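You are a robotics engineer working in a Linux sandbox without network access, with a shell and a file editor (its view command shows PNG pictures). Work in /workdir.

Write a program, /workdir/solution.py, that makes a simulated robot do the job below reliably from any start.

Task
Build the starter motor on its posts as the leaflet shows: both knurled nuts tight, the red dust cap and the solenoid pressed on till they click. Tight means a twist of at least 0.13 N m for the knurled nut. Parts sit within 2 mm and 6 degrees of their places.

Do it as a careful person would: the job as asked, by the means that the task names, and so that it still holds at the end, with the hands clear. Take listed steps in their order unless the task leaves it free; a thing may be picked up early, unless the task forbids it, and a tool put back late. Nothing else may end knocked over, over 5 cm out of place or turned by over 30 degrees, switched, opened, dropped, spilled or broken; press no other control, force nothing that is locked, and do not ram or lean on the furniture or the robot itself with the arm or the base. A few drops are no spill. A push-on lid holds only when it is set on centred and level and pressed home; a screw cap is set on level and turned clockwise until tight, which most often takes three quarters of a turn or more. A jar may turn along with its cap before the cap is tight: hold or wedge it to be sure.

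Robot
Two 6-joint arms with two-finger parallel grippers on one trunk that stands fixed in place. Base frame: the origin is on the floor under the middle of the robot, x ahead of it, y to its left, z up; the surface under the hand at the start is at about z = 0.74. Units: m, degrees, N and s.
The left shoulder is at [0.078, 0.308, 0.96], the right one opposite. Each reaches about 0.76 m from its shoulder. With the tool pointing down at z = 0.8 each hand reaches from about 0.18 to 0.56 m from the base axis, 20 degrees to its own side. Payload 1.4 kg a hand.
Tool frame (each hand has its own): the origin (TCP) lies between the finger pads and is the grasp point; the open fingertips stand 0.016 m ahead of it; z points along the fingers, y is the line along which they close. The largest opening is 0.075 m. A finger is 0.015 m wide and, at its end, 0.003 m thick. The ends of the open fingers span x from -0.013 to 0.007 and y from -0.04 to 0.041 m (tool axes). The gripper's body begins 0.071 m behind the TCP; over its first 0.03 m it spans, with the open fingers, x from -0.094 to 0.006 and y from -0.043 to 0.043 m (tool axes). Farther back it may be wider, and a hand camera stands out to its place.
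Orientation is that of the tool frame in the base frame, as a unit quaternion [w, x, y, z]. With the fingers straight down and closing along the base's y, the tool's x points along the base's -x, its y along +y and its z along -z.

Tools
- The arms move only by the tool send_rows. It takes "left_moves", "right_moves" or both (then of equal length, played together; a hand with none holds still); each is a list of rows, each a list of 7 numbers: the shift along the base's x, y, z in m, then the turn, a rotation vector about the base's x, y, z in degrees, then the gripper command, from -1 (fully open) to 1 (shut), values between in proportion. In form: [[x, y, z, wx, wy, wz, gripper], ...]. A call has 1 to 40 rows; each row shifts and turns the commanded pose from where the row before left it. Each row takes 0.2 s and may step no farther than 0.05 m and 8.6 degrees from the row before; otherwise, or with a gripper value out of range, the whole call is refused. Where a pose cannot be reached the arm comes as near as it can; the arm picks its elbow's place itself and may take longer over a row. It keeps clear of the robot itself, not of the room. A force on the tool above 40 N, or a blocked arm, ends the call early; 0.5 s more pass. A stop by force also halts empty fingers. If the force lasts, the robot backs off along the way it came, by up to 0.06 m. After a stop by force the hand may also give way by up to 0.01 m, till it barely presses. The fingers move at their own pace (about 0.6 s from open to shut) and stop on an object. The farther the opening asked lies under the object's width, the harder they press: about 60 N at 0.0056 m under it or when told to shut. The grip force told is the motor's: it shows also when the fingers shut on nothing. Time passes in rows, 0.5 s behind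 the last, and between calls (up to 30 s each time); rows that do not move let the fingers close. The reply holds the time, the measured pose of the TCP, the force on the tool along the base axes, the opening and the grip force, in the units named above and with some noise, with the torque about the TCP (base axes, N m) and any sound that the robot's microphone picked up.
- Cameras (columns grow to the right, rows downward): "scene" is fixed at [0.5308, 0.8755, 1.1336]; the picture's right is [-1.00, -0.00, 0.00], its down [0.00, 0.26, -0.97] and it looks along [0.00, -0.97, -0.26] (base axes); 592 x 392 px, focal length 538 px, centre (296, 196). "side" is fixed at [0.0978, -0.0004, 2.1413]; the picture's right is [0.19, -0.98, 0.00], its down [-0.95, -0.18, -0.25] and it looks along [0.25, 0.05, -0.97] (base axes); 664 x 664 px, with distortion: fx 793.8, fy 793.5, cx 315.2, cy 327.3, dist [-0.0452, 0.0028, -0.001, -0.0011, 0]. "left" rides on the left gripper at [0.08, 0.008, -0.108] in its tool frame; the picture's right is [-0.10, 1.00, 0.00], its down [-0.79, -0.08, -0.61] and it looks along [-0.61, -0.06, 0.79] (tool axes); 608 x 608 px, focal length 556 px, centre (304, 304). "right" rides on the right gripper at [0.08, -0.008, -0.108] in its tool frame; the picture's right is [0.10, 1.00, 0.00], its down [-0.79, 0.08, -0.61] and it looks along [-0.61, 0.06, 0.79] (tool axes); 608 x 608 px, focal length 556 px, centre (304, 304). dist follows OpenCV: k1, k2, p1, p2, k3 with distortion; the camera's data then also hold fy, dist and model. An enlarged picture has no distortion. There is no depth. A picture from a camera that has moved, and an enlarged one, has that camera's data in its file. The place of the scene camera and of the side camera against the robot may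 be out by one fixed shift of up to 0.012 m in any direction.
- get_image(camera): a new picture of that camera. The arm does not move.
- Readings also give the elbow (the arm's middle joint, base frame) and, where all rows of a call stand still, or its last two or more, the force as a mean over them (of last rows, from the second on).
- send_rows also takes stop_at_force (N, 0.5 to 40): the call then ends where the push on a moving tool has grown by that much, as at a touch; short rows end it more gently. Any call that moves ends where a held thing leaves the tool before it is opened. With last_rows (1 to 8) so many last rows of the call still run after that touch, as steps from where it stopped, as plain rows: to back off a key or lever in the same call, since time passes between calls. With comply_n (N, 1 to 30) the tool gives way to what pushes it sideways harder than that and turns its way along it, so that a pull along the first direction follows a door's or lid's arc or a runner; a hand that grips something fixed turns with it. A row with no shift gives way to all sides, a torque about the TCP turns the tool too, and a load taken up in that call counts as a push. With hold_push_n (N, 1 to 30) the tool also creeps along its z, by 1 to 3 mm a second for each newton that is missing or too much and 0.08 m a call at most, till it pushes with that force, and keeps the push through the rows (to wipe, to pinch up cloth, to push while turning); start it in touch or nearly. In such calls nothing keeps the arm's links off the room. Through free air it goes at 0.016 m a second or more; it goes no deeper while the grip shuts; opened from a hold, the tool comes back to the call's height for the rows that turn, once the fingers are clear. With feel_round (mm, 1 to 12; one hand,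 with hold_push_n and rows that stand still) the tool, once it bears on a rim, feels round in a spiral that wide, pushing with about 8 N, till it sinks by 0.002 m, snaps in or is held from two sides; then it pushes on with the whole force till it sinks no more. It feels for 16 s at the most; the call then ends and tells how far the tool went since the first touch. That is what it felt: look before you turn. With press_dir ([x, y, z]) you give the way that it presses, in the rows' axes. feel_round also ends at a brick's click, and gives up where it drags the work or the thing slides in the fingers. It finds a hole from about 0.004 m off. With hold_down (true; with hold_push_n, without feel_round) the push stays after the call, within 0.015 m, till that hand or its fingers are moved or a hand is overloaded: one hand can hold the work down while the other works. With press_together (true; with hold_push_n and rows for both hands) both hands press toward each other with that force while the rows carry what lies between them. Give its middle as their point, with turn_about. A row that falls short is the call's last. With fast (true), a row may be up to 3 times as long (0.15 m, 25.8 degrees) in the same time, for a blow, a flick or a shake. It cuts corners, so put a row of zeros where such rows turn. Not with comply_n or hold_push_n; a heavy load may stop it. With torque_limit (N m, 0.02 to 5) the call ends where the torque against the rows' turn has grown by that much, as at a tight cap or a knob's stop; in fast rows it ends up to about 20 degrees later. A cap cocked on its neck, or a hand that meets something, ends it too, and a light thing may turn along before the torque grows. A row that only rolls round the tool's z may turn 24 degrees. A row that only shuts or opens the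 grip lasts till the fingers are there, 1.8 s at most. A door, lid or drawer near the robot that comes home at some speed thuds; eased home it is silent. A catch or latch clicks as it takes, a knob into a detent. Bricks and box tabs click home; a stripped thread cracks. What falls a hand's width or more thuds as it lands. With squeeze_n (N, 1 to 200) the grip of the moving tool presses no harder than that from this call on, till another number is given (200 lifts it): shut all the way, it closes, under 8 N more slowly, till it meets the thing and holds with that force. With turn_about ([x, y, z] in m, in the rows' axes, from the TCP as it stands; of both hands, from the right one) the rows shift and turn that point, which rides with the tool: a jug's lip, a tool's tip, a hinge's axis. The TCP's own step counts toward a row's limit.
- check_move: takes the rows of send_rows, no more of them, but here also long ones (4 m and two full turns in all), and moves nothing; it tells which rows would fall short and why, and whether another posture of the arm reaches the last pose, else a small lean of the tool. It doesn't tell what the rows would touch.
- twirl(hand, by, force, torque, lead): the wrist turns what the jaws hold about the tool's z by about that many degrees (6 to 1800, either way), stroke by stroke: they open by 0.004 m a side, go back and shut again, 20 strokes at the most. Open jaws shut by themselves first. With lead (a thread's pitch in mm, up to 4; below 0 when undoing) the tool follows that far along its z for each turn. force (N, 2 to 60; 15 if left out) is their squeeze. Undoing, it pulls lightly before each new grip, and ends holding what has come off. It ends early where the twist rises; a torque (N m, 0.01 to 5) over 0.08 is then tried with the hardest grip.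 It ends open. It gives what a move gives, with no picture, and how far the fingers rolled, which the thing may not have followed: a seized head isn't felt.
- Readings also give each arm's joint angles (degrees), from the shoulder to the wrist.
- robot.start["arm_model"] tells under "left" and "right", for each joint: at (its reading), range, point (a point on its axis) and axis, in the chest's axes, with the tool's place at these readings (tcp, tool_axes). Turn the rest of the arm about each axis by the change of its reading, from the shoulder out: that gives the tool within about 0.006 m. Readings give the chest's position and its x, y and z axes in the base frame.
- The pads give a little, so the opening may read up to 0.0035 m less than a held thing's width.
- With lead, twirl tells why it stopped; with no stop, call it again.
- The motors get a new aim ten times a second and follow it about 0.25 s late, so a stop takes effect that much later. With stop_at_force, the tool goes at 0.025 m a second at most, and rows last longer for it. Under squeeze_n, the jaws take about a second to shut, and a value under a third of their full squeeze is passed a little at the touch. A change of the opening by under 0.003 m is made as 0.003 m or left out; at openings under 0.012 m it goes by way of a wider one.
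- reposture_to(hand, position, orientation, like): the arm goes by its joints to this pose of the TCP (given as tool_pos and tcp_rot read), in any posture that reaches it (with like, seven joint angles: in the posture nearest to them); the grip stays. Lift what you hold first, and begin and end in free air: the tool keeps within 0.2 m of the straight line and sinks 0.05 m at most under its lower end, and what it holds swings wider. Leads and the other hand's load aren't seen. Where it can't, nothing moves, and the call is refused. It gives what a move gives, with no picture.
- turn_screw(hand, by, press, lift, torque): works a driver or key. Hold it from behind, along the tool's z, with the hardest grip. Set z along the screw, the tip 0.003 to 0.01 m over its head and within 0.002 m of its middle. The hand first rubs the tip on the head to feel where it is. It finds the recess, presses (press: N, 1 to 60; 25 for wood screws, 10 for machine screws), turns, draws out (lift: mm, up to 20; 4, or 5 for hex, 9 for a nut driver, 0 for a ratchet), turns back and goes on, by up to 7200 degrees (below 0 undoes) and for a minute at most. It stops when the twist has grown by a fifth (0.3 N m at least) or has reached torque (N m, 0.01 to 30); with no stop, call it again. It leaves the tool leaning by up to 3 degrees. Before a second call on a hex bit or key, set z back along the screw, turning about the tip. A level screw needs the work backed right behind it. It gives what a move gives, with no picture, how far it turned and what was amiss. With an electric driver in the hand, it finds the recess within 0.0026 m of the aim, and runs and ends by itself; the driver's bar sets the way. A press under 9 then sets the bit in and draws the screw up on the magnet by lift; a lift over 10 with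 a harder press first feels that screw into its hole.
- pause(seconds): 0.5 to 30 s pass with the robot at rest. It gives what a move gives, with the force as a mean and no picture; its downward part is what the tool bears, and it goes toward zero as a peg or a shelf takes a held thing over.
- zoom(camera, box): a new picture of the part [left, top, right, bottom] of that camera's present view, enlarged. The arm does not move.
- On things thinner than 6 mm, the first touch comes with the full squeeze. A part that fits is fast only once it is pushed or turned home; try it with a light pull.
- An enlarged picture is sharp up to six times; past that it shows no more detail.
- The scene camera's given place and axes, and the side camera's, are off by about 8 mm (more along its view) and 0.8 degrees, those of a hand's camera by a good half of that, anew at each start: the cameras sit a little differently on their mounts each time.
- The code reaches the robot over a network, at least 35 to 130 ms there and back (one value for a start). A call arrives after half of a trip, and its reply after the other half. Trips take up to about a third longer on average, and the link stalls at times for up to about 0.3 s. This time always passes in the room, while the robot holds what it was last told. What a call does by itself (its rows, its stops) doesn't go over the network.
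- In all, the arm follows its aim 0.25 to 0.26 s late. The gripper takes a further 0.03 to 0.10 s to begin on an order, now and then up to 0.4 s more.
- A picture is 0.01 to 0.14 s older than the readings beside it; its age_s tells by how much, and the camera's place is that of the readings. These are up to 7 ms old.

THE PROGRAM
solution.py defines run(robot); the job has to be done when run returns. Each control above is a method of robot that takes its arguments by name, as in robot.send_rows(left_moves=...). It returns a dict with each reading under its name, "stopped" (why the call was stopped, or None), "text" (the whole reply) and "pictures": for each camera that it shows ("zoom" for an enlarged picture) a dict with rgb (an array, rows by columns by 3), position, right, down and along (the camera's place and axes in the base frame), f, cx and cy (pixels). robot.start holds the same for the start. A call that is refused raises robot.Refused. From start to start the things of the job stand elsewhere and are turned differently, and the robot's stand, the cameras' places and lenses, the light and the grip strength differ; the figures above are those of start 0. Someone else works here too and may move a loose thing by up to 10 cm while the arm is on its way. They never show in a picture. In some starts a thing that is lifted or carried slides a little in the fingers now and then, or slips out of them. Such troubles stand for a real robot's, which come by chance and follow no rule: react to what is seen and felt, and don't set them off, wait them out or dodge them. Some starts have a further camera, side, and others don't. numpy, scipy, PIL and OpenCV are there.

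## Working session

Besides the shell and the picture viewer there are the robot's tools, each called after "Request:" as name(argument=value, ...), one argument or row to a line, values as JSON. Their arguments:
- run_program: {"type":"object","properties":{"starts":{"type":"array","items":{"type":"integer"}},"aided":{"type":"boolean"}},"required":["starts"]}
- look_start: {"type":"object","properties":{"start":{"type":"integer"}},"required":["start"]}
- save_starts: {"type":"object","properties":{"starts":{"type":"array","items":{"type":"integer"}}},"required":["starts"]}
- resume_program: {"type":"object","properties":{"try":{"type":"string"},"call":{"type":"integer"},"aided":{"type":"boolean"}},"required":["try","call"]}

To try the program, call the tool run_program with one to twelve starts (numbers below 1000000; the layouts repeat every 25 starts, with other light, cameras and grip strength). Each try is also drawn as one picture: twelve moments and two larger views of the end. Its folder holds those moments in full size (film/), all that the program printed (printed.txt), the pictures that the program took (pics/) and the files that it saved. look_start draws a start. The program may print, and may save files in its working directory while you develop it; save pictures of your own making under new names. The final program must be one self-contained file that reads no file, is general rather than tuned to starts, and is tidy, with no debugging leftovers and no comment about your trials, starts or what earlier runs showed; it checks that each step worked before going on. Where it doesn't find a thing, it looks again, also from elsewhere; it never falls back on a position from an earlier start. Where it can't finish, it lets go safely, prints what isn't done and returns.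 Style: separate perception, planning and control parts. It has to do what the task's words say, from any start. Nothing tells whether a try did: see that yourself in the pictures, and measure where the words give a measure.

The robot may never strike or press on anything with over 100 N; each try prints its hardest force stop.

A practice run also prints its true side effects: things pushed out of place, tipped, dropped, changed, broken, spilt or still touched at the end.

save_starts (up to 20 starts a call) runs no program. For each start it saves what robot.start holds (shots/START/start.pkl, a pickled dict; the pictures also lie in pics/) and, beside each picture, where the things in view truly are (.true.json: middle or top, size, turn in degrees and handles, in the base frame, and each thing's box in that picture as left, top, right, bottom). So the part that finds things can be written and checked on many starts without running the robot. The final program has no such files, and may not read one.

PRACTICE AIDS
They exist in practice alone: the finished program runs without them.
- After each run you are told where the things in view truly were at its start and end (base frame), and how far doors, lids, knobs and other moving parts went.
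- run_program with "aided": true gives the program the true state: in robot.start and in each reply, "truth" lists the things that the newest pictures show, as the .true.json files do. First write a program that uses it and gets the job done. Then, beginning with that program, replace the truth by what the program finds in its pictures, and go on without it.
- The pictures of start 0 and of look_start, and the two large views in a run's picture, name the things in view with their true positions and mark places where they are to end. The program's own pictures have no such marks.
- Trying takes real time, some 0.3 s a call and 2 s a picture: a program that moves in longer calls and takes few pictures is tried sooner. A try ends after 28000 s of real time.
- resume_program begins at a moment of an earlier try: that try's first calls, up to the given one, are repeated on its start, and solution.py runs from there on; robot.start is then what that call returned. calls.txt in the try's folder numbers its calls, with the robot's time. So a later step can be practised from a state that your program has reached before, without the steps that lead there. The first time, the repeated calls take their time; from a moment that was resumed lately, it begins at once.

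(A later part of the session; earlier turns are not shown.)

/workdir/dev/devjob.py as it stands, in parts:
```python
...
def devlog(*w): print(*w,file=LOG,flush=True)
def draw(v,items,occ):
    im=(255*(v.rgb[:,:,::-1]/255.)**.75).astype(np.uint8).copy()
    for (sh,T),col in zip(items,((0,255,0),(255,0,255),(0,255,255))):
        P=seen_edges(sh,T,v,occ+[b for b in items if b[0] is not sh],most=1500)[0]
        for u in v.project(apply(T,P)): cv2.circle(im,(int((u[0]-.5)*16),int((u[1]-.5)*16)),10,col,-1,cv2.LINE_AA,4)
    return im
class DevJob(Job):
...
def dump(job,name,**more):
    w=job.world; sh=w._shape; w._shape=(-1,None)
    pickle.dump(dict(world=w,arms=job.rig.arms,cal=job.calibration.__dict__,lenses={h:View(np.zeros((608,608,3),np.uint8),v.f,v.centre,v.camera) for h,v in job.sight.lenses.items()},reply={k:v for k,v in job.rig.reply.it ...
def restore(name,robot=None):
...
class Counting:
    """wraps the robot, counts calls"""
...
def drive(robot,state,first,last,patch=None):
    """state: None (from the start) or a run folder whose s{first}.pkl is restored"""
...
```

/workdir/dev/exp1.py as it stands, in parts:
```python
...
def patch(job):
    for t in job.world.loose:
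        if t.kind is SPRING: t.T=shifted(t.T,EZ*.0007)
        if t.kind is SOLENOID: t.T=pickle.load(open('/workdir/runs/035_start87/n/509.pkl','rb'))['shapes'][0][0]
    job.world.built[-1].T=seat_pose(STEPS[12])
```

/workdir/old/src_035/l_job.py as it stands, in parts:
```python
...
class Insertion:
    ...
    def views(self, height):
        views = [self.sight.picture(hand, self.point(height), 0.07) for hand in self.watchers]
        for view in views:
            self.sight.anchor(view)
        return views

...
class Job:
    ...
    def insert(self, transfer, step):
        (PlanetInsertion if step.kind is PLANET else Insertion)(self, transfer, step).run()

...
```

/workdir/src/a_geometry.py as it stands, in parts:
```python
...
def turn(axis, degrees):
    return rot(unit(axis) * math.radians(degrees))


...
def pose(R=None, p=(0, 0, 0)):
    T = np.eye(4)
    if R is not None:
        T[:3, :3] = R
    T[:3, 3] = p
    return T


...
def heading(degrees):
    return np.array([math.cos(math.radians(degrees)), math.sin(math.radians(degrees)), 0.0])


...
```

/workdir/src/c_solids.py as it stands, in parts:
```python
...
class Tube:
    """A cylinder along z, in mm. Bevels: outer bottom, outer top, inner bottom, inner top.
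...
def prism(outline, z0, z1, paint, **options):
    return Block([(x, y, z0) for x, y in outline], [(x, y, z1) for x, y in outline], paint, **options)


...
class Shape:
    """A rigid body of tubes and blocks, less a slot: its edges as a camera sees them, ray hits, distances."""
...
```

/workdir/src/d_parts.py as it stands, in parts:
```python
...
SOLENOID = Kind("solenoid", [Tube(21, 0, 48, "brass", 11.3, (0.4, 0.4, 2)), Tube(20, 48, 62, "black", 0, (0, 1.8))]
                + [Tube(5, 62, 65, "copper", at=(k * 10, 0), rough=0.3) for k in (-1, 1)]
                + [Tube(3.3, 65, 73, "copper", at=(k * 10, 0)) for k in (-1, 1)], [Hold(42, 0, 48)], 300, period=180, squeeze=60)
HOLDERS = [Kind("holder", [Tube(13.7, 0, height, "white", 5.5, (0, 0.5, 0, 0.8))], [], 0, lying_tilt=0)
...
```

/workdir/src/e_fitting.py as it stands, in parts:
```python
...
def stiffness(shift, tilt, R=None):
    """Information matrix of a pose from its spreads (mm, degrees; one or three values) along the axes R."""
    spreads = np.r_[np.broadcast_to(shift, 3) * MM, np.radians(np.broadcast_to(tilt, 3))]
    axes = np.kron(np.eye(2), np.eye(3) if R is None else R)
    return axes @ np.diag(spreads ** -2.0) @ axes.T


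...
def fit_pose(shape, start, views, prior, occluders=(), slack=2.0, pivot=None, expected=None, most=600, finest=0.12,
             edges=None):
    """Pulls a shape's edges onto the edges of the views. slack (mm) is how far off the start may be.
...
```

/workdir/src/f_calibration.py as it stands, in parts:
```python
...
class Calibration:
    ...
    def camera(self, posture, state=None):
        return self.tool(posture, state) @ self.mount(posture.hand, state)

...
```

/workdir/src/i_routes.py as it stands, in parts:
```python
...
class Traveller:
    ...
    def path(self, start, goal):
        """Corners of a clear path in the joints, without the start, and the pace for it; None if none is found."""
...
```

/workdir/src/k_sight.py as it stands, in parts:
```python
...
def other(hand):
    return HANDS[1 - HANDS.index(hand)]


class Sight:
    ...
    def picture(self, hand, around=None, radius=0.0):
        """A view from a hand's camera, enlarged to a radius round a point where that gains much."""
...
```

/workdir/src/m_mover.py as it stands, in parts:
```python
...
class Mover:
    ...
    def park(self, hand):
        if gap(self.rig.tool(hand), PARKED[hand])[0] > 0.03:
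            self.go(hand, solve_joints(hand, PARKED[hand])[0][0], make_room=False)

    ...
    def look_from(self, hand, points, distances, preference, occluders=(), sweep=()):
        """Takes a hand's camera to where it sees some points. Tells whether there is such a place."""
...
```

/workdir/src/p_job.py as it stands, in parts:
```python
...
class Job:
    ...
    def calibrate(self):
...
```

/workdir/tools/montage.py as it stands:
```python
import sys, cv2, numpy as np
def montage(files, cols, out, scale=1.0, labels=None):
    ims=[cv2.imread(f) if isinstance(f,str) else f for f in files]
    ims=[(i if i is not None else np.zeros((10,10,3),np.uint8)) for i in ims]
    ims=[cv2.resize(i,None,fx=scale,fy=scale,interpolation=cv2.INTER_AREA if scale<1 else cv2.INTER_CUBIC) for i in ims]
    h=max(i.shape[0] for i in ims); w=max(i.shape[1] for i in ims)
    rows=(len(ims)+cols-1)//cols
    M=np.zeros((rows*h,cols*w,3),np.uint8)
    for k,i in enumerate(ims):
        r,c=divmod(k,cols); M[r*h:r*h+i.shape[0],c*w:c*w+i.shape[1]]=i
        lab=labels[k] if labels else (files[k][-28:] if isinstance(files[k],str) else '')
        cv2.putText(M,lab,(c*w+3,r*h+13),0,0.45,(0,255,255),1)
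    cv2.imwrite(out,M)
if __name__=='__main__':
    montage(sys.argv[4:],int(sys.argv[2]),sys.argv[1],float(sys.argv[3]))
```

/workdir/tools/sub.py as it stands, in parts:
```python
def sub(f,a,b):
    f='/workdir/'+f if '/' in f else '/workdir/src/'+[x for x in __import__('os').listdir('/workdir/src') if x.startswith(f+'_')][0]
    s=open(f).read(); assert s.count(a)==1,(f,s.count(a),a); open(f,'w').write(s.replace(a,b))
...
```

```bash
cd /workdir; cat src/h_grasps.py src/i_routes.py
```

```text
from g_world import *

SPIN_STEP = 15
TYPICAL_SQUEEZE_COST = 0.3


def leaning_tool(azimuth, tilt):
    """Tool axes with the fingers leaning from straight down toward a heading, closing level."""
    z = heading(azimuth) * math.sin(math.radians(tilt)) - EZ * math.cos(math.radians(tilt))
    y = heading(azimuth + 90)
    return np.column_stack([cross(y, z), y, z])


def pad_contact(tool, hold):
    """Length (mm) and middle height of the line along which the pads touch a hold, allowing for a small miss."""
    heights = np.arange(hold.z0 + 0.25, hold.z1, 0.5)
    lengths = []
    for miss in (-1.5, 1.5, 0):
        x, _, z = (apply(inv(tool), np.c_[0 * heights + hold.at[0] + miss, 0 * heights, heights] * MM) / MM).T
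        front, back = (np.interp(z, FINGER_SECTIONS[::-1, 0], FINGER_SECTIONS[::-1, k]) for k in (1, 2))
        touching = (np.abs(z) < 16) & (x < front) & (x > np.maximum(back, -12))
        lengths.append(0.5 * touching.sum())
    return min(lengths), heights[touching].mean() if touching.any() else 0.0


def aims_on(kind, hold):
    """Tilts of the tool, points of its pads (mm from their middle, and from their tips) and heights to put those at."""
    span = hold.z1 - hold.z0
    heights = np.arange(hold.z0 - 4, hold.z1 + 6, 1.5) if span < 15 else np.linspace(hold.z0 + 4, hold.z1 - 4, 6)
    yield from itertools.product(range(-130, 141, 10), [(0, 5)] + [(0, 13)] * (span > 11), heights)
    if kind is PLANET:
        yield from itertools.product(range(-45, -9, 5), [(-4.8, 0)], [hold.z1 - 2.5])


def grips_on(kind, hold):
    """Tool poses at a hold, before any turn about the part's axis, with cost, height of the contact, tilt, and
    whether only the corners of the fingers hold."""
    least = min(1.2 if kind is PLANET else 3.5 if kind.grams > 12 else 2.5, hold.z1 - hold.z0 - 0.8)
    for tilt, (aside, depth), h in aims_on(kind, hold):
        R = leaning_tool(0, tilt)
        tool = pose(R, (np.r_[hold.at, h] - R @ [aside, 0, 16 - depth]) * MM)
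        length, height = pad_contact(tool, hold)
        if length >= least:
            cost = (1 + kind.grams / 140) * (2 / length - 0.08) + 0.15 * (depth < 10)
            yield tool, cost + 0.4 * bool(hold.at[1] and not hold.turns), height * MM, tilt, depth == 0


class Grips:
    """Ways to hold a kind of part: tool poses in its frame. Those of one group differ only by its symmetry."""

    def __init__(self, rows):
        self.tools, self.group, self.cost, self.width, self.contact, self.tilt, self.shallow = map(np.array, zip(*rows))
        self.groups = self.group.max() + 1


def spins(turns):
    return np.array([pose(turn(EZ, a)) for a in turns.tolist()])


@functools.lru_cache(None)
def grips_of(kind):
    rows, group, itself = [], 0, Obstacles([(kind.shape, np.eye(4))])
    flip = pose(turn(EX, 180), EZ * kind.height)
    for hold in kind.holds:
        turns, width = np.array(hold.turns or range(0, 360, SPIN_STEP)), hold.width * MM
        turned, classes = spins(turns), turns % kind.period if kind.period else 0 * turns
        for tool, cost, height, *style in grips_on(kind, hold):
            tools = turned @ tool
            free = itself.clearance(tools if kind.period else tools[:1], width + 2 * MM, width + 4 * MM, enough=MM) > 0.3 * MM
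            for same in set(np.where(free, classes, -1).tolist()) - {-1}:
                members = tools[free & (classes == same)]
                rows += [(T, group, cost, width, height, *style) for T in members]
                rows += [(flip @ T, group, cost, width, kind.height - height, *style) for T in members if kind.flips]
                group += 1
    return Grips(rows)


class Load(Thing):
    """A part in a hand: its pose in the tool frame, and the grip that it was taken with."""

    def __init__(self, kind, T, grips, index):
        super().__init__(kind, T)
        self.width, self.style = grips.width[index], (grips.contact[index], grips.tilt[index], grips.shallow[index])

    def grips(self):
        """The grip as it is now, in all the turns that the part's symmetry allows."""
        tools = spins(np.arange(0, 360, self.kind.period or SPIN_STEP)) @ inv(self.T)
        if self.kind.flips:
            tools = np.concatenate([tools, pose(turn(EX, 180), EZ * self.kind.height) @ tools])
        return Grips([(T, 0, 0.0, self.width, *self.style) for T in tools])


def raised(tools, by):
    tools = np.array(tools)
    tools[..., :3, 3] += by
    return tools


def raised_along(tool, shifts):
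    return raised(np.tile(tool, (len(shifts), 1, 1)), shifts)


def reach_cost(hand, tools):
    """How awkward tool poses are for an arm; infinite where it can't take them."""
    q, margin = solve_joints(hand, tools)
    cost = 2.0 / np.maximum(margin, 1) + 0.3 * (np.abs(q[:, 4] - 90) / 60) ** 2 + 0.1 * (q[:, 5] / 100) ** 2
    cost += (np.maximum(55 - q[:, 2], 0) / 16) ** 2
    room = trunk_gap(tools)
    return np.where((margin > 4.5) & (room > 3 * MM), cost + 0.5 * (room < 18 * MM), np.inf)


# How the hand comes to a part or leaves it: the grip used, how far above the pose the part is let go, the opening,
# the straight way of the open hand into free air, and that of the hand with the part once it has lifted it free.
Access = namedtuple("Access", "cost index lift opening way carry")


class Site:
    """A pose of a part, and what each grip costs there. The costs are guesses until they have been checked."""

    def __init__(self, world, thing, T, step=None, grips=None):
        self.world, self.thing, self.T, self.step = world, thing, T, step
        self.grips = grips or grips_of(thing.kind)
        self.others = Obstacles(world.bodies(without=thing) + [(MOUNT, np.eye(4))])
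        self.all = Obstacles(self.others.bodies + [(thing.kind.shape, T)])
        self.lifts = np.unique(np.linspace(0, step.slide if step else 0, 8).round()) * MM
        if thing.kind is PLANET and step:
            self.lifts = self.lifts[-1:]
        self.tools = T @ self.grips.tools
        self.checked = {}
        self.costs = {hand: self.guess(hand) for hand in HANDS}

    def guess(self, hand):
        tools, kind = self.tools, self.thing.kind
        cost = np.full(len(tools), np.inf)
        least, most = self.step.tilts if self.step else ANY_TILT
        rows = np.flatnonzero((np.abs(tools[:, 2, 1]) < 0.55) & (tools[:, 2, 2] < 0.2)
                              & (self.grips.tilt >= least) & (self.grips.tilt <= most))
        if self.step and kind is PLANET:
            rows = rows[self.grips.shallow[rows]]
        elif kind is PLANET:
            rows = rows[~self.grips.shallow[rows] | self.can_touch_down(tools[rows])]
        cost[rows] = reach_cost(hand, tools[rows]) * (1 + self.grips.shallow[rows])
        rows = np.flatnonzero(np.isfinite(cost))
        cost[rows] += 0.5 * reach_cost(hand, raised(tools[rows], EZ * self.headroom()))
        above_ground = ground_clearance(self.world, tools[rows], self.grips.width[rows] + 10 * MM)
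        cost[rows] += np.where(above_ground > 1.4 * MM, 2 * MM / np.maximum(above_ground, MM) - 0.05, np.inf)
        lever = np.abs(self.grips.contact - kind.height / 2) * math.hypot(*self.T[:2, 2])
        return cost + 1.5 * np.abs(tools[:, 2, 1]) + lever * kind.grams * 0.12 + TYPICAL_SQUEEZE_COST

    def can_touch_down(self, tools):
        """Whether the fingertips can be set on the ground round a part that lies flat, with nothing else touching."""
        world, middle = self.world, apply(self.T, self.thing.kind.shape.middle)
        level = world.ground(middle)
        if abs(self.T[2, 2]) < 0.99 or middle[2] - level > 8 * MM or not len(tools):
            return np.zeros(len(tools), bool)
        points = transformed(tools, gripper_points(np.full(len(tools), 30 * MM)))
        sink = points[..., 2].min(1) - level
        heights = points[..., 2] - sink[:, None]
        free = (heights > world.ground(points, 7 * MM) - 0.1 * MM) & ((heights > level + MM) | (world.ground(points, -3 * MM) >= level))
        return free.all(1) & (self.others.clearance(raised(tools, -np.outer(sink, EZ)), 16 * MM, 30 * MM, enough=3 * MM) > 2 * MM)

    def headroom(self):
        """How far the part has to rise to come free."""
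        if self.step is None:
            return 10 * MM if self.thing.kind.stands or self.T[2, 2] < 0.9 else 40 * MM
        return (self.step.gates[0][0] - self.step.seat[2] + 12) * MM

    def best_of_groups(self, hand):
        best = np.full(self.grips.groups, np.inf)
        np.minimum.at(best, self.grips.group, self.costs[hand])
        return best

    def check(self, hand, group):
        """The best access with a grip of a group, or None where checking it has made it dearer."""
        rows = np.flatnonzero((self.grips.group == group) & np.isfinite(self.costs[hand]))
        rows = rows[np.argsort(self.costs[hand][rows])]
        if (hand, rows[0]) in self.checked:
            return self.checked[hand, rows[0]]
        rows = np.array([k for k in rows[:8] if (hand, k) not in self.checked])
        widths = self.grips.width[rows]
        least = 0.7 * MM if self.step else 2.5 * MM
        margins = (2.0, 4.0) if self.step else (5.0, 9.0)
        best = {}
        for lift, margin in itertools.product(self.lifts[::-1], margins):
            live = np.array([(lift, margin) == (self.lifts[-1], margins[0]) or k in best for k in rows])
            openings = np.minimum(widths[live] + 2 * margin * MM, FULL_OPENING)
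            room = self.others.clearance(raised(self.tools[rows[live]], EZ * lift), widths[live], openings, enough=8 * MM)
            for k, opening, space in zip(rows[live], openings, room):
                cost = least / max(space, 1e-4) * 1.5 + 1.2 * lift / max(self.lifts[-1], 15 * MM) + 0.1 * (margin == margins[0])
                if space > least and (k not in best or cost < best[k][0]):
                    best[k] = cost, lift, opening
        for k in rows:
            ways = self.ways_out(hand, k, *best[k][1:]) if k in best else None
            self.costs[hand][k] += np.inf if ways is None else best[k][0] - TYPICAL_SQUEEZE_COST
            self.checked[hand, k] = None if ways is None else Access(self.costs[hand][k], k, *best[k][1:], *ways)
        return None

    def ways_out(self, hand, index, lift, opening):
        """The ways into free air of the open hand and of the hand with the part, or None."""
        tool, width, shape = self.tools[index], self.grips.width[index], self.thing.kind.shape
        way = way_out(hand, raised(tool, EZ * lift), opening, self.all)
        rising = raised_along(tool, np.outer(np.linspace(lift, self.headroom(), 6)[1:], EZ))
        if way is None or self.others.clearance(rising, width, width, enough=2 * MM).min() < 0.8 * MM:
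            return None
        carry = way_out(hand, rising[-1], width, self.others, (shape, inv(self.grips.tools[index])))
        return None if carry is None else (way, carry)


def way_out(hand, tool, opening, obstacles, load=None):
    """The shortest straight way that takes a hand into free air: up, back along its fingers, or aslant."""
    closing, back = tool[:3, 1], -tool[:3, 2]
    lengths = np.array([4, 10, 18, 28, 40, 55, 70, 85, 100, 120, 140, 160]) * MM
    aside = unit(cross(closing, EZ))
    for direction in [unit(EZ - closing[2] * closing), back, unit(back + EZ)] + [unit(EZ + k * aside) for k in (1, -1)]:
        tools = raised_along(tool, np.outer(lengths, direction))
        room = obstacles.clearance(tools, opening, opening, load)
        good = np.minimum.accumulate(room) > (2.5 if load else 0.7) * MM
        good &= np.minimum.accumulate(solve_joints(hand, tools)[1]) > 3
        good &= (np.minimum.accumulate(room[::-1])[::-1] > 11 * MM) & (lengths > 25 * MM)
        if good.any():
            return direction * lengths[good.argmax()]
    return None


class InHand:
    """The start of a route for a part that a hand holds already."""

    def __init__(self, hand, load):
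        self.hand, self.thing, self.grips = hand, load, load.grips()

    def best_of_groups(self, hand):
        return np.array([0.0 if hand == self.hand else np.inf])

    def check(self, hand, group):
        return True


Transfer = namedtuple("Transfer", "cost hand source target take give")


def transfer_costs(source, target):
    style = np.zeros(source.grips.groups)
    style[source.grips.group] = source.grips.cost
    return np.array([style + source.best_of_groups(hand) + target.best_of_groups(hand) for hand in HANDS])


def best_transfer(source, target, at_most=np.inf):
    """The cheapest way to carry a part from one site to another in one grip."""
    while True:
        costs = transfer_costs(source, target)
        side, group = np.unravel_index(costs.argmin(), costs.shape)
        if not costs[side, group] < at_most:
            return None
        give = target.check(HANDS[side], group)
        take = give and source.check(HANDS[side], group)
        if take:
            return Transfer(costs[side, group], HANDS[side], source, target, take, give)
from h_grasps import *

REGRIP_COST = 2.5
PATH_MARGIN, ARM_MARGIN = 22 * MM, 22 * MM
STROKE_STEP, NUT_OPENING, NUT_GRIP_LOW, NUT_HEADROOM = 5, 30 * MM, 162.2 * MM, 35 * MM


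def resting_pose(kind, spot, attitude, azimuth):
    """A part standing on a spot, or lying there on its side."""
    R = turn(EZ, azimuth) @ (np.eye(3) if attitude == "standing" else turn(EY, kind.lying_tilt))
    T = pose(R, spot - R @ kind.shape.middle)
    return shifted(T, EZ * (spot[2] - apply(T, kind.shape.skin)[:, 2].min()))


def staging_spots(world, thing):
    """Free spots on the board to set a part down on: one near each shoulder and one between them."""
    cells = np.stack(np.meshgrid(np.arange(-0.15, 0.15, 0.015), np.arange(-0.27, 0.28, 0.015)), -1).reshape(-1, 2)
    spots = np.c_[world.board + cells @ world.bench[:2, :2].T, np.full(len(cells), world.board_top)]
    size = thing.kind.shape.radius
    spots = spots[world.on_board(spots, -size - 8 * MM)]
    room = np.full(len(spots), 0.09)
    for shape, T in world.bodies(without=thing):
        centres = apply(T, shape.patches()[0][:, 0])
        room = np.minimum(room, np.linalg.norm(spots[:, None, :2] - centres[:, :2], axis=2).min(1) - size - 6 * MM)
    spots, room = spots[room > 10 * MM], room[room > 10 * MM]
    reaches = [np.linalg.norm(spots[:, :2] - SHOULDER[:2] * [1, SIDE[hand]], axis=1) for hand in HANDS]
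    wants = [np.abs(reaches[0] - 0.3), np.abs(reaches[1] - 0.3), np.maximum(*reaches)]
    return [spots[k] for k in {int(np.argmin(want - 1.5 * room)) for want in wants if len(spots)}]


def staging_poses(world, thing, lying):
    kind, poses = thing.kind, []
    for spot in staging_spots(world, thing):
        if kind.stands:
            poses += [resting_pose(kind, spot, "standing", a) for a in range(0, kind.period or 1, 30)]
        if kind.lying_tilt and lying:
            poses += [resting_pose(kind, spot, "lying", a) for a in range(0, 360, 45)]
    return poses


def best_route(routes):
    """The first transfer of the cheapest of some routes, each a list of pairs of sites, and that route's cost."""
    settled = {}

    def cost(route):
        return sum(REGRIP_COST + (guesses[leg] if leg not in settled else settled[leg].cost if settled[leg] else np.inf)
                   for leg in route)

    guesses = {leg: transfer_costs(*leg).min() for leg in {leg for route in routes for leg in route}}
    while routes:
        route = min(routes, key=cost)
        open_legs = [leg for leg in route if leg not in settled]
        if not np.isfinite(cost(route)):
            break
        if not open_legs:
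            return settled[route[0]], cost(route)
        settled[open_legs[-1]] = best_transfer(*open_legs[-1])
    return None, np.inf


def next_transfer(world, here, step, direct=True):
    """The next move of a part toward its seat, straight there or to a spot where it can be gripped better, and the
    cost of the whole route."""
    thing, held = here.thing, isinstance(here, InHand)
    there = Site(world, thing, world.seat(step), step)
    routes = [[(here, Site(world, thing, there.T, step, here.grips) if held else there)]] * direct
    transfer, cost = best_route(routes)
    if cost < (5 if held else 3) * REGRIP_COST:
        return transfer, cost
    stages = [Site(world, thing, T) for T in staging_poses(world, thing, held or here.T[2, 2] < 0.6 or not thing.kind.stands)]
    standing = [site for site in stages if site.T[2, 2] > 0.9]
    for stage in stages:
        first = here, Site(world, thing, stage.T, grips=here.grips) if held else stage
        routes.append([first, (stage, there)])
        routes += [[first, (stage, second), (second, there)] for second in standing if stage not in standing]
    return best_route(routes)


def joint_steps(hand, a, b, reach, degrees):
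    """Joint angles from a (left out) to b, in steps that move the tool by no more than reach and degrees."""
    count = 1
    while True:
        joints = np.linspace(a, b, count + 1)
        tools = [arm_chain(hand, q)[0] for q in joints]
        worst = max(max(d / reach, angle / degrees) for d, angle in map(gap, tools, tools[1:]))
        if worst <= 1:
            return joints[1:], tools[1:]
        count = max(count + 1, int(count * worst))


class Traveller:
    """An arm as the path planner sees it: its opening, what it holds, and the balls that cover the other arm."""

    def __init__(self, world, hand, width, load, other):
        self.world, self.hand, self.width, self.load, self.other = world, hand, width, load, other
        self.obstacles = Obstacles(world.bodies() + [(MOUNT, np.eye(4))])

    def room(self, tools):
        room = np.minimum(self.obstacles.clearance(tools, self.width, self.width, self.load, PATH_MARGIN),
                          ground_clearance(self.world, tools, self.width))
        room = np.minimum(room, trunk_gap(tools) + 10 * MM)
        if self.load:
            points = transformed(tools @ self.load[1], self.load[0].skin[::15])
            room = np.minimum(room, (points[..., 2] - self.world.ground(points, 10 * MM)).min(1))
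        return room

    def arm_gap(self, q):
        balls = arm_balls(self.hand, q)
        if self.load:
            middle = apply(arm_chain(self.hand, q)[0] @ self.load[1], self.load[0].middle)
            balls = np.vstack([balls[0], middle]), np.r_[balls[1], self.load[0].radius]
        return ball_gap(balls, self.other)

    def margin_of(self, corners):
        """The share of the wanted distance that a path keeps; less is wanted toward ends that are tight themselves."""
        steps = [joint_steps(self.hand, a, b, 0.018, 6) for a, b in zip(corners, corners[1:])]
        joints = np.vstack([corners[:1]] + [joints for joints, _ in steps])
        tools = np.array([arm_chain(self.hand, corners[0])[0]] + [tool for _, tools in steps for tool in tools])
        way = np.r_[0, np.cumsum(np.linalg.norm(np.diff(tools[:, :3, 3], axis=0), axis=1))]

        def kept(values, margin):
            eased = np.minimum(values[0] + 0.15 * way, values[-1] + 0.15 * (way[-1] - way)) - 3 * MM
            return np.where(values < eased, values / margin, 1).min()

        share = kept(self.room(tools), PATH_MARGIN)
        return min(share, kept(np.array([self.arm_gap(q) for q in joints]), ARM_MARGIN)) if share > 0.3 else share

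    def lifted(self, q, by):
        """The joints with the hand higher up: straight up where the arm reaches, else swung up from the shoulder."""
        above, margin = solve_joints(self.hand, raised(arm_chain(self.hand, q)[0], EZ * by))
        return above[0] if margin[0] > 4 else np.maximum(q - np.eye(6)[1] * by / (7 * MM), JOINT_LOW + 4)

    def path(self, start, goal):
        """Corners of a clear path in the joints, without the start, and the pace for it; None if none is found."""
        heights = (0, 0.04, 0.08, 0.13, 0.19, 0.26)
        options = []
        for up, down, swing in itertools.product(heights, heights, (0, 15, 35)):
            corners = [start] + [self.lifted(start, up)] * (up > 0) + [self.lifted(goal, down)] * (down > 0) + [goal]
            if swing:
                k = 1 + (up > 0)
                middle = (corners[k - 1] + corners[k]) / 2 + np.array([0, -1, 0.4, 0, 0, 0]) * swing
                corners.insert(k, np.clip(middle, JOINT_LOW + 4, JOINT_HIGH - 4))
            options.append(np.array(corners))
        options.sort(key=lambda corners: np.abs(np.diff(corners, axis=0) * [1, 1.3, 1, 0.7, 0.7, 0.7]).max(1).sum())
        best, most = None, 0.35
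        for corners in options:
            share = self.margin_of(corners)
            if share > 0.99:
                return corners[1:], 1.0
            if share > most + 0.05:
                best, most = (corners[1:], 0.5), share
        return best


def stroke_options(world, axis, hand, tilt):
    """Tool poses all round a nut's axis, counterclockwise and twice over, and their costs for a hand."""
    R = leaning_tool(0, tilt)
    tool = pose(R, -R @ EZ * 11 * MM)
    tool = raised(tool, EZ * (NUT_GRIP_LOW - apply(tool, gripper_points(np.array([18 * MM]))[0])[:, 2].min()))
    tools = raised(spins(np.arange(0, 720, STROKE_STEP)) @ tool, axis)
    costs = reach_cost(hand, tools)
    usable = costs < 2.5
    usable[usable] = Obstacles(world.bodies()).clearance(tools[usable], 18 * MM, NUT_OPENING, enough=3 * MM) > 1.5 * MM
    usable[1:] &= np.abs(np.diff(solve_joints(hand, tools)[0], axis=0)).max(1) < 4 * STROKE_STEP
    return tools, np.where(usable, costs, np.inf)


def best_stroke(world, axis, hands):
    """The hand and the clockwise tool poses of the best stroke round a nut's axis, and the pose to come in at."""
    options = []
    for hand, tilt in itertools.product(hands, (0, 10, 20, 30, 40)):
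        tools, costs = stroke_options(world, axis, hand, tilt)
        headroom = np.minimum(solve_joints(hand, raised(tools, EZ * NUT_HEADROOM))[1], 15)
        for first in np.flatnonzero(np.isfinite(costs[:len(costs) // 2])):
            count = np.r_[np.isfinite(costs[first:first + 220 // STROKE_STEP + 1]), False].argmin()
            rows = np.arange(first, first + count)[::-1]
            if count * STROKE_STEP > 40 and headroom[rows].max() > 5:
                options.append((count * STROKE_STEP - 1.2 * tilt - 30 * costs[rows].mean(), hand, tools[rows], headroom[rows].argmax()))
    return max(options, key=lambda option: option[0])[1:] if options else None


def looking_tools(mount, distances):
    """Tool poses that put the origin in the free part of the hand camera's picture, and the lines of sight."""
    sight = mount[:3, :3] @ unit([0, -0.22, 1])
    tools, lines = [], []
    for elevation, azimuth in itertools.product((20, 30, 40, 50, 60, 70, 80), range(-180, 180, 15)):
        line = heading(azimuth) * math.cos(math.radians(elevation)) - EZ * math.sin(math.radians(elevation))
        R = frame_from(line, -heading(azimuth)) @ frame_from(sight, EX).T
        for roll, distance in itertools.product(range(-100, 101, 20), distances):
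            rolled = turn(line, roll) @ R
            tools.append(pose(rolled, -line * distance - rolled @ mount[:3, 3]))
            lines.append(line * distance)
    return np.array(tools), np.array(lines)


def best_viewpoint(traveller, choices, points, occluders, preference, start):
    """Joints from which a hand's camera sees some points well. preference gives a cost to each line of sight."""
    tools, lines = choices
    target = points.mean(0)
    tools = raised(tools, target)
    joints = solve_joints(traveller.hand, tools)[0]
    costs = reach_cost(traveller.hand, tools) + preference(lines) + np.abs(joints - start).max(1) / 250
    best, best_cost = None, np.inf
    order = np.argsort(costs)[:np.isfinite(costs).sum()]
    for batch in np.array_split(order, len(order) // 40 + 1):
        if not len(batch) or costs[batch[0]] > best_cost:
            break
        for k in batch[traveller.room(tools[batch]) >= PATH_MARGIN]:
            if costs[k] < best_cost and traveller.arm_gap(joints[k]) > ARM_MARGIN + 10 * MM:
                cost = costs[k] + 3 * hidden(target - lines[k], points, occluders).mean()
                if cost < best_cost:
                    best, best_cost = joints[k], cost
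    return best
```

```bash
cd /workdir; cat src/f_calibration.py; cat > scratch/t_roll.py <<'E'
import sys,os; sys.path.insert(0,'/workdir/dev'); os.chdir('/tmp')
from devjob import *
job=restore('/workdir/runs/035_start87/n/509.pkl'); v=job.saved['views'][0]; T=job.saved['shapes'][0][0]
best=None
for a in range(0,180,15):
    f=fit_pose(SOLENOID.shape,T@pose(turn(EZ,a)),[v],stiffness((2,2,.7),6),[],1.5,most=900)
    print(a,round(f.score,3),f.count)
    if best is None or f.score>best.score: best=f
np.save('/workdir/scratch/sol.npy',best.T); print(best.T)
cv2.imwrite('/tmp/o.png',draw(v,[(SOLENOID.shape,best.seen_at[0])],[]))
E
python scratch/t_roll.py
```

```text
from e_fitting import *
from b_kinematics import *

Posture = namedtuple("Posture", "hand q lash")
USUAL_PLAY = 0.13
ARM_SCATTER = np.diag([(0.55 * MM) ** 2] * 3 + [math.radians(0.14) ** 2] * 3)


def camera_pose(picture):
    axes = np.column_stack([picture["right"], picture["down"], picture["along"]])
    return pose(Rotation.from_matrix(axes).as_matrix(), picture["position"])


def view_of(picture, camera=None):
    return View(picture["rgb"], picture["f"], (picture["cx"], picture["cy"]),
                camera_pose(picture) if camera is None else camera)


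class Calibration:
    """Where the hands, their cameras and the bench truly are, learnt from pictures by a Kalman filter.

    For each hand the state holds the joints' offsets (degrees), the play of the first joint (degrees) and the error
    of the camera's mount (mm, degrees); then come the bench's position (mm) and turn (degrees)."""

    def __init__(self, start):
        self.given_mounts = {hand: inv(arm_chain(hand, joint_reading(start, hand))[0])
                             @ camera_pose(start["pictures"][hand]) for hand in HANDS}
        self.state = np.r_[np.zeros(26), 400, 0, 740 + BOARD_THICKNESS / MM, 0]
        spreads = 2 * [1.0, 0.7, 1.0, 1.7, 1.7, 1.7, 0.05, 3, 3, 4.5, 0.3, 0.3, 0.3] + [200, 200, 2, 10]
        self.covariance = np.diag(np.square(spreads, dtype=float))

    def of_hand(self, hand, state=None):
        return (self.state if state is None else state)[13 * HANDS.index(hand):][:13]

    def offsets(self, hand, lash=0.0, state=None):
        mine = self.of_hand(hand, state)
        return mine[:6] - np.eye(6)[0] * lash * (USUAL_PLAY + mine[6])

    def mount(self, hand, state=None):
        mine = self.of_hand(hand, state)
        return self.given_mounts[hand] @ pose(rot(np.radians(mine[10:])), mine[7:10] * MM)

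    def tool(self, posture, state=None):
        return arm_chain(posture.hand, posture.q + self.offsets(posture.hand, posture.lash, state))[0]

    def camera(self, posture, state=None):
        return self.tool(posture, state) @ self.mount(posture.hand, state)

    def bench(self, state=None):
        x, y, z, yaw = (self.state if state is None else state)[26:]
        return pose(turn(EZ, yaw), np.array([x, y, z]) * MM)

    def guess_bench(self, T):
        self.state[[26, 27, 29]] = *T[:2, 3] / MM, yaw_of(T[:3, 0])

    def slopes(self, error_of, state, hand):
        error, slopes = error_of(state), np.zeros((6, len(state)))
        for k in [*range(13 * HANDS.index(hand), 13 * HANDS.index(hand) + 13), 26, 27, 28, 29]:
            slopes[:, k] = (error_of(state + 0.01 * np.eye(len(state))[k]) - error) / 0.01
        return error, slopes

    def correct(self, error_of, noise, hand):
        """Takes in one measurement unless it is far out. Tells whether it did."""
        state = self.state
        for _ in range(2):
            error, slopes = self.slopes(error_of, state, hand)
            error = error + slopes @ (self.state - state)
            weight = np.linalg.inv(slopes @ self.covariance @ slopes.T + noise)
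            gain = self.covariance @ slopes.T @ weight
            state = self.state - gain @ error
        if error @ weight @ error > 60:
            return False
        self.state, self.covariance = state, self.covariance - gain @ slopes @ self.covariance
        return True

    def learn_bench(self, posture, view, fit):
        """Learns from where a hand's camera saw the housing."""
        seen = inv(view.camera) @ fit.T
        return self.correct(lambda state: motion_between(self.camera(posture, state) @ seen, self.bench(state), fit.point),
                            fit.covariance(fit.point) + ARM_SCATTER, posture.hand)

    def learn_mount(self, hand, camera, fit):
        """Learns from where a camera, taken to sit at a pose in the tool frame, saw its own fingers."""
        seen = inv(camera) @ fit.T
        return self.correct(lambda state: motion_between(self.mount(hand, state) @ seen, np.eye(4), fit.point),
                            fit.covariance(fit.point), hand)

    def doubt(self, posture, point):
        """Covariance of where a hand's camera puts a point against the bench."""
        seen = inv(self.camera(posture)) @ self.bench()
        _, slopes = self.slopes(lambda state: motion_between(self.camera(posture, state) @ seen, self.bench(state), point),
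                                self.state, posture.hand)
        return slopes @ self.covariance @ slopes.T + ARM_SCATTER


def finger_pair(width):
    """The ends of both fingers as one shape in the tool frame."""
    return Shape([solid.placed(pose(p=EY * side * width / 2)) for side in (-1, 1) for solid in FINGERS[side].solids[:4]])


def fit_fingers(view, width, reach):
    """Finds a hand's own fingers in a view whose camera pose is given in the tool frame."""
    shape = finger_pair(width)
    points, tangents, rough, contour = seen_edges(shape, np.eye(4), view, most=2000)
    keep = contour & (points[:, 2] > -45 * MM)
    edges = [e[keep] for e in (points, tangents, rough, contour)]
    starts = []
    for nearer in np.linspace(-reach, reach, 7) * MM:
        T = pose(p=unit(view.eye) * nearer)
        merit, shift = slide_search(shape, T, view, reach, edges=edges, grain=0.4)
        starts.append((merit, slid(T, view, shift, T[:3, 3])))
    start = max(starts, key=lambda s: s[0])[1]
    return fit_pose(shape, start, [view], stiffness(12, 0.4), slack=1.5, pivot=view.eye, expected=np.eye(4), edges=edges)
0 0.542 451.0
15 0.546 449.0
30 0.546 455.0
45 0.523 456.0
60 0.519 451.0
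75 0.501 449.0
90 0.539 450.0
105 0.595 456.0
120 0.715 469.0
135 0.612 461.0
150 0.521 458.0
165 0.54 456.0
[[-0.31  0.23 -0.92  0.66]
 [-0.77  0.51  0.38 -0.21]
 [ 0.56  0.83  0.02  0.76]
 [ 0.    0.    0.    1.  ]]
```

View /tmp/o.png

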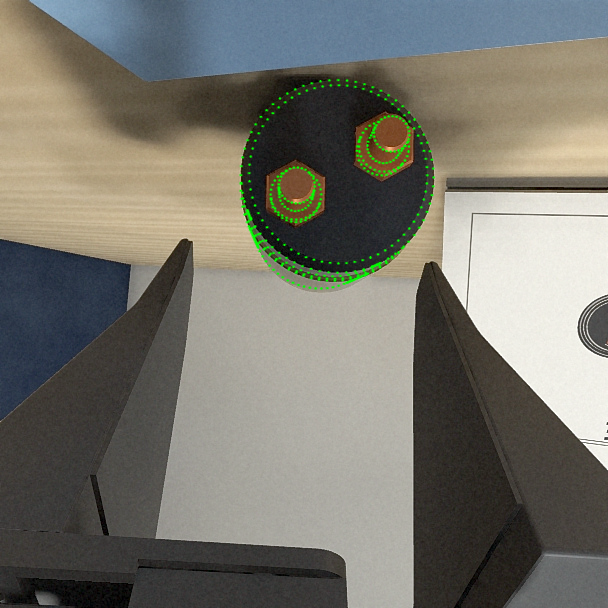

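```bash
cd /workdir; cat tools/sub.py; python - <<'E'
import sys; sys.path.insert(0,'tools')
from sub import *
sub('d','''+ [Tube(5, 62, 65, "copper", at=(k * 10, 0), rough=0.3) for k in (-1, 1)]''','''+ [prism([heading(a)[:2] * 6.8 + (k * 10, 0) for a in range(0, 360, 60)], 62, 65.5, "copper") for k in (-1, 1)]''')
sub('d','Tube(3.3, 65, 73, "copper"','Tube(3.3, 65.5, 73, "copper"')
E
python scratch/t_roll.py | tail -9
cat > dev/exp3.py <<'E'
from devjob import *
def collect(robot):
    t0=time.time(); robot=Counting(robot); job=DevJob(robot); robot.job=job; views=[]
    pic=job.sight.picture
    def keep(*a,**k):
        v=pic(*a,**k); views.append(v); return v
    job.sight.picture=keep
    try:
        job.calibrate(); devlog('cal real %.0f in calls %.0f'%(time.time()-t0,robot.real))
        job.world.fixtures=[(Shape([box(-300,450,-500,500,100,130,"black")]),job.world.bench)]
        for hand in HANDS[::-1]:
            job.mover.park(other(hand))
            for x,y in ((.26,.09),(.45,.11),(.64,.09),(.64,.29),(.45,.3),(.26,.3)):
                p=np.array([x,.015+y*SIDE[hand],.75])
                ok=job.mover.look_from(hand,p[None],(.34,.38,.42,.47),lambda l: 3*np.abs(l[:,2]/np.linalg.norm(l,axis=1)+.87)+8*np.abs(np.linalg.norm(l,axis=1)-.38))
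                v=job.sight.picture(hand); devlog(hand,p,ok,v.eye,v.camera[:3,2],job.rig.reply['t'])
        devlog('real %.0f in calls %.0f'%(time.time()-t0,robot.real))
    except Exception: devlog(traceback.format_exc())
    job.world.fixtures=[]
    dump(job,'survey.pkl',views=views,call=robot.n)
E
sed -i "s#t.T=pickle.load(open('/workdir/runs/035_start87/n/509.pkl','rb'))\['shapes'\]\[0\]\[0\]#t.T=np.load('/workdir/scratch/sol.npy')#" dev/exp1.py
cat > solution.py <<'E'
import sys
sys.path.insert(0,'/workdir/dev')
def run(robot):
    if robot.start['t']>1:
        from exp1 import drive,patch
        drive(robot,'034_start87',13,18,patch)
    else:
        from exp3 import collect
        collect(robot)
E
grep -n sol.npy dev/exp1.py | cut -c1-100
```

```text
def sub(f,a,b):
    f='/workdir/'+f if '/' in f else '/workdir/src/'+[x for x in __import__('os').listdir('/workdir/src') if x.startswith(f+'_')][0]
    s=open(f).read(); assert s.count(a)==1,(f,s.count(a),a); open(f,'w').write(s.replace(a,b))
def between(f,a,z,b):
    f='/workdir/'+f if '/' in f else '/workdir/src/'+[x for x in __import__('os').listdir('/workdir/src') if x.startswith(f+'_')][0]
    s=open(f).read(); assert s.count(a)==1,(f,s.count(a),a); i=s.index(a); j=s.index(z,i+1) if z else len(s); open(f,'w').write(s[:i]+b+s[j:])
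105 0.569 440.0
120 0.751 457.0
135 0.629 448.0
150 0.524 452.0
165 0.583 450.0
[[-0.31  0.23 -0.92  0.67]
 [-0.77  0.51  0.38 -0.21]
 [ 0.56  0.83  0.02  0.76]
 [ 0.    0.    0.    1.  ]]
37:        if t.kind is SOLENOID: t.T=np.load('/workdir/scratch/sol.npy')
```

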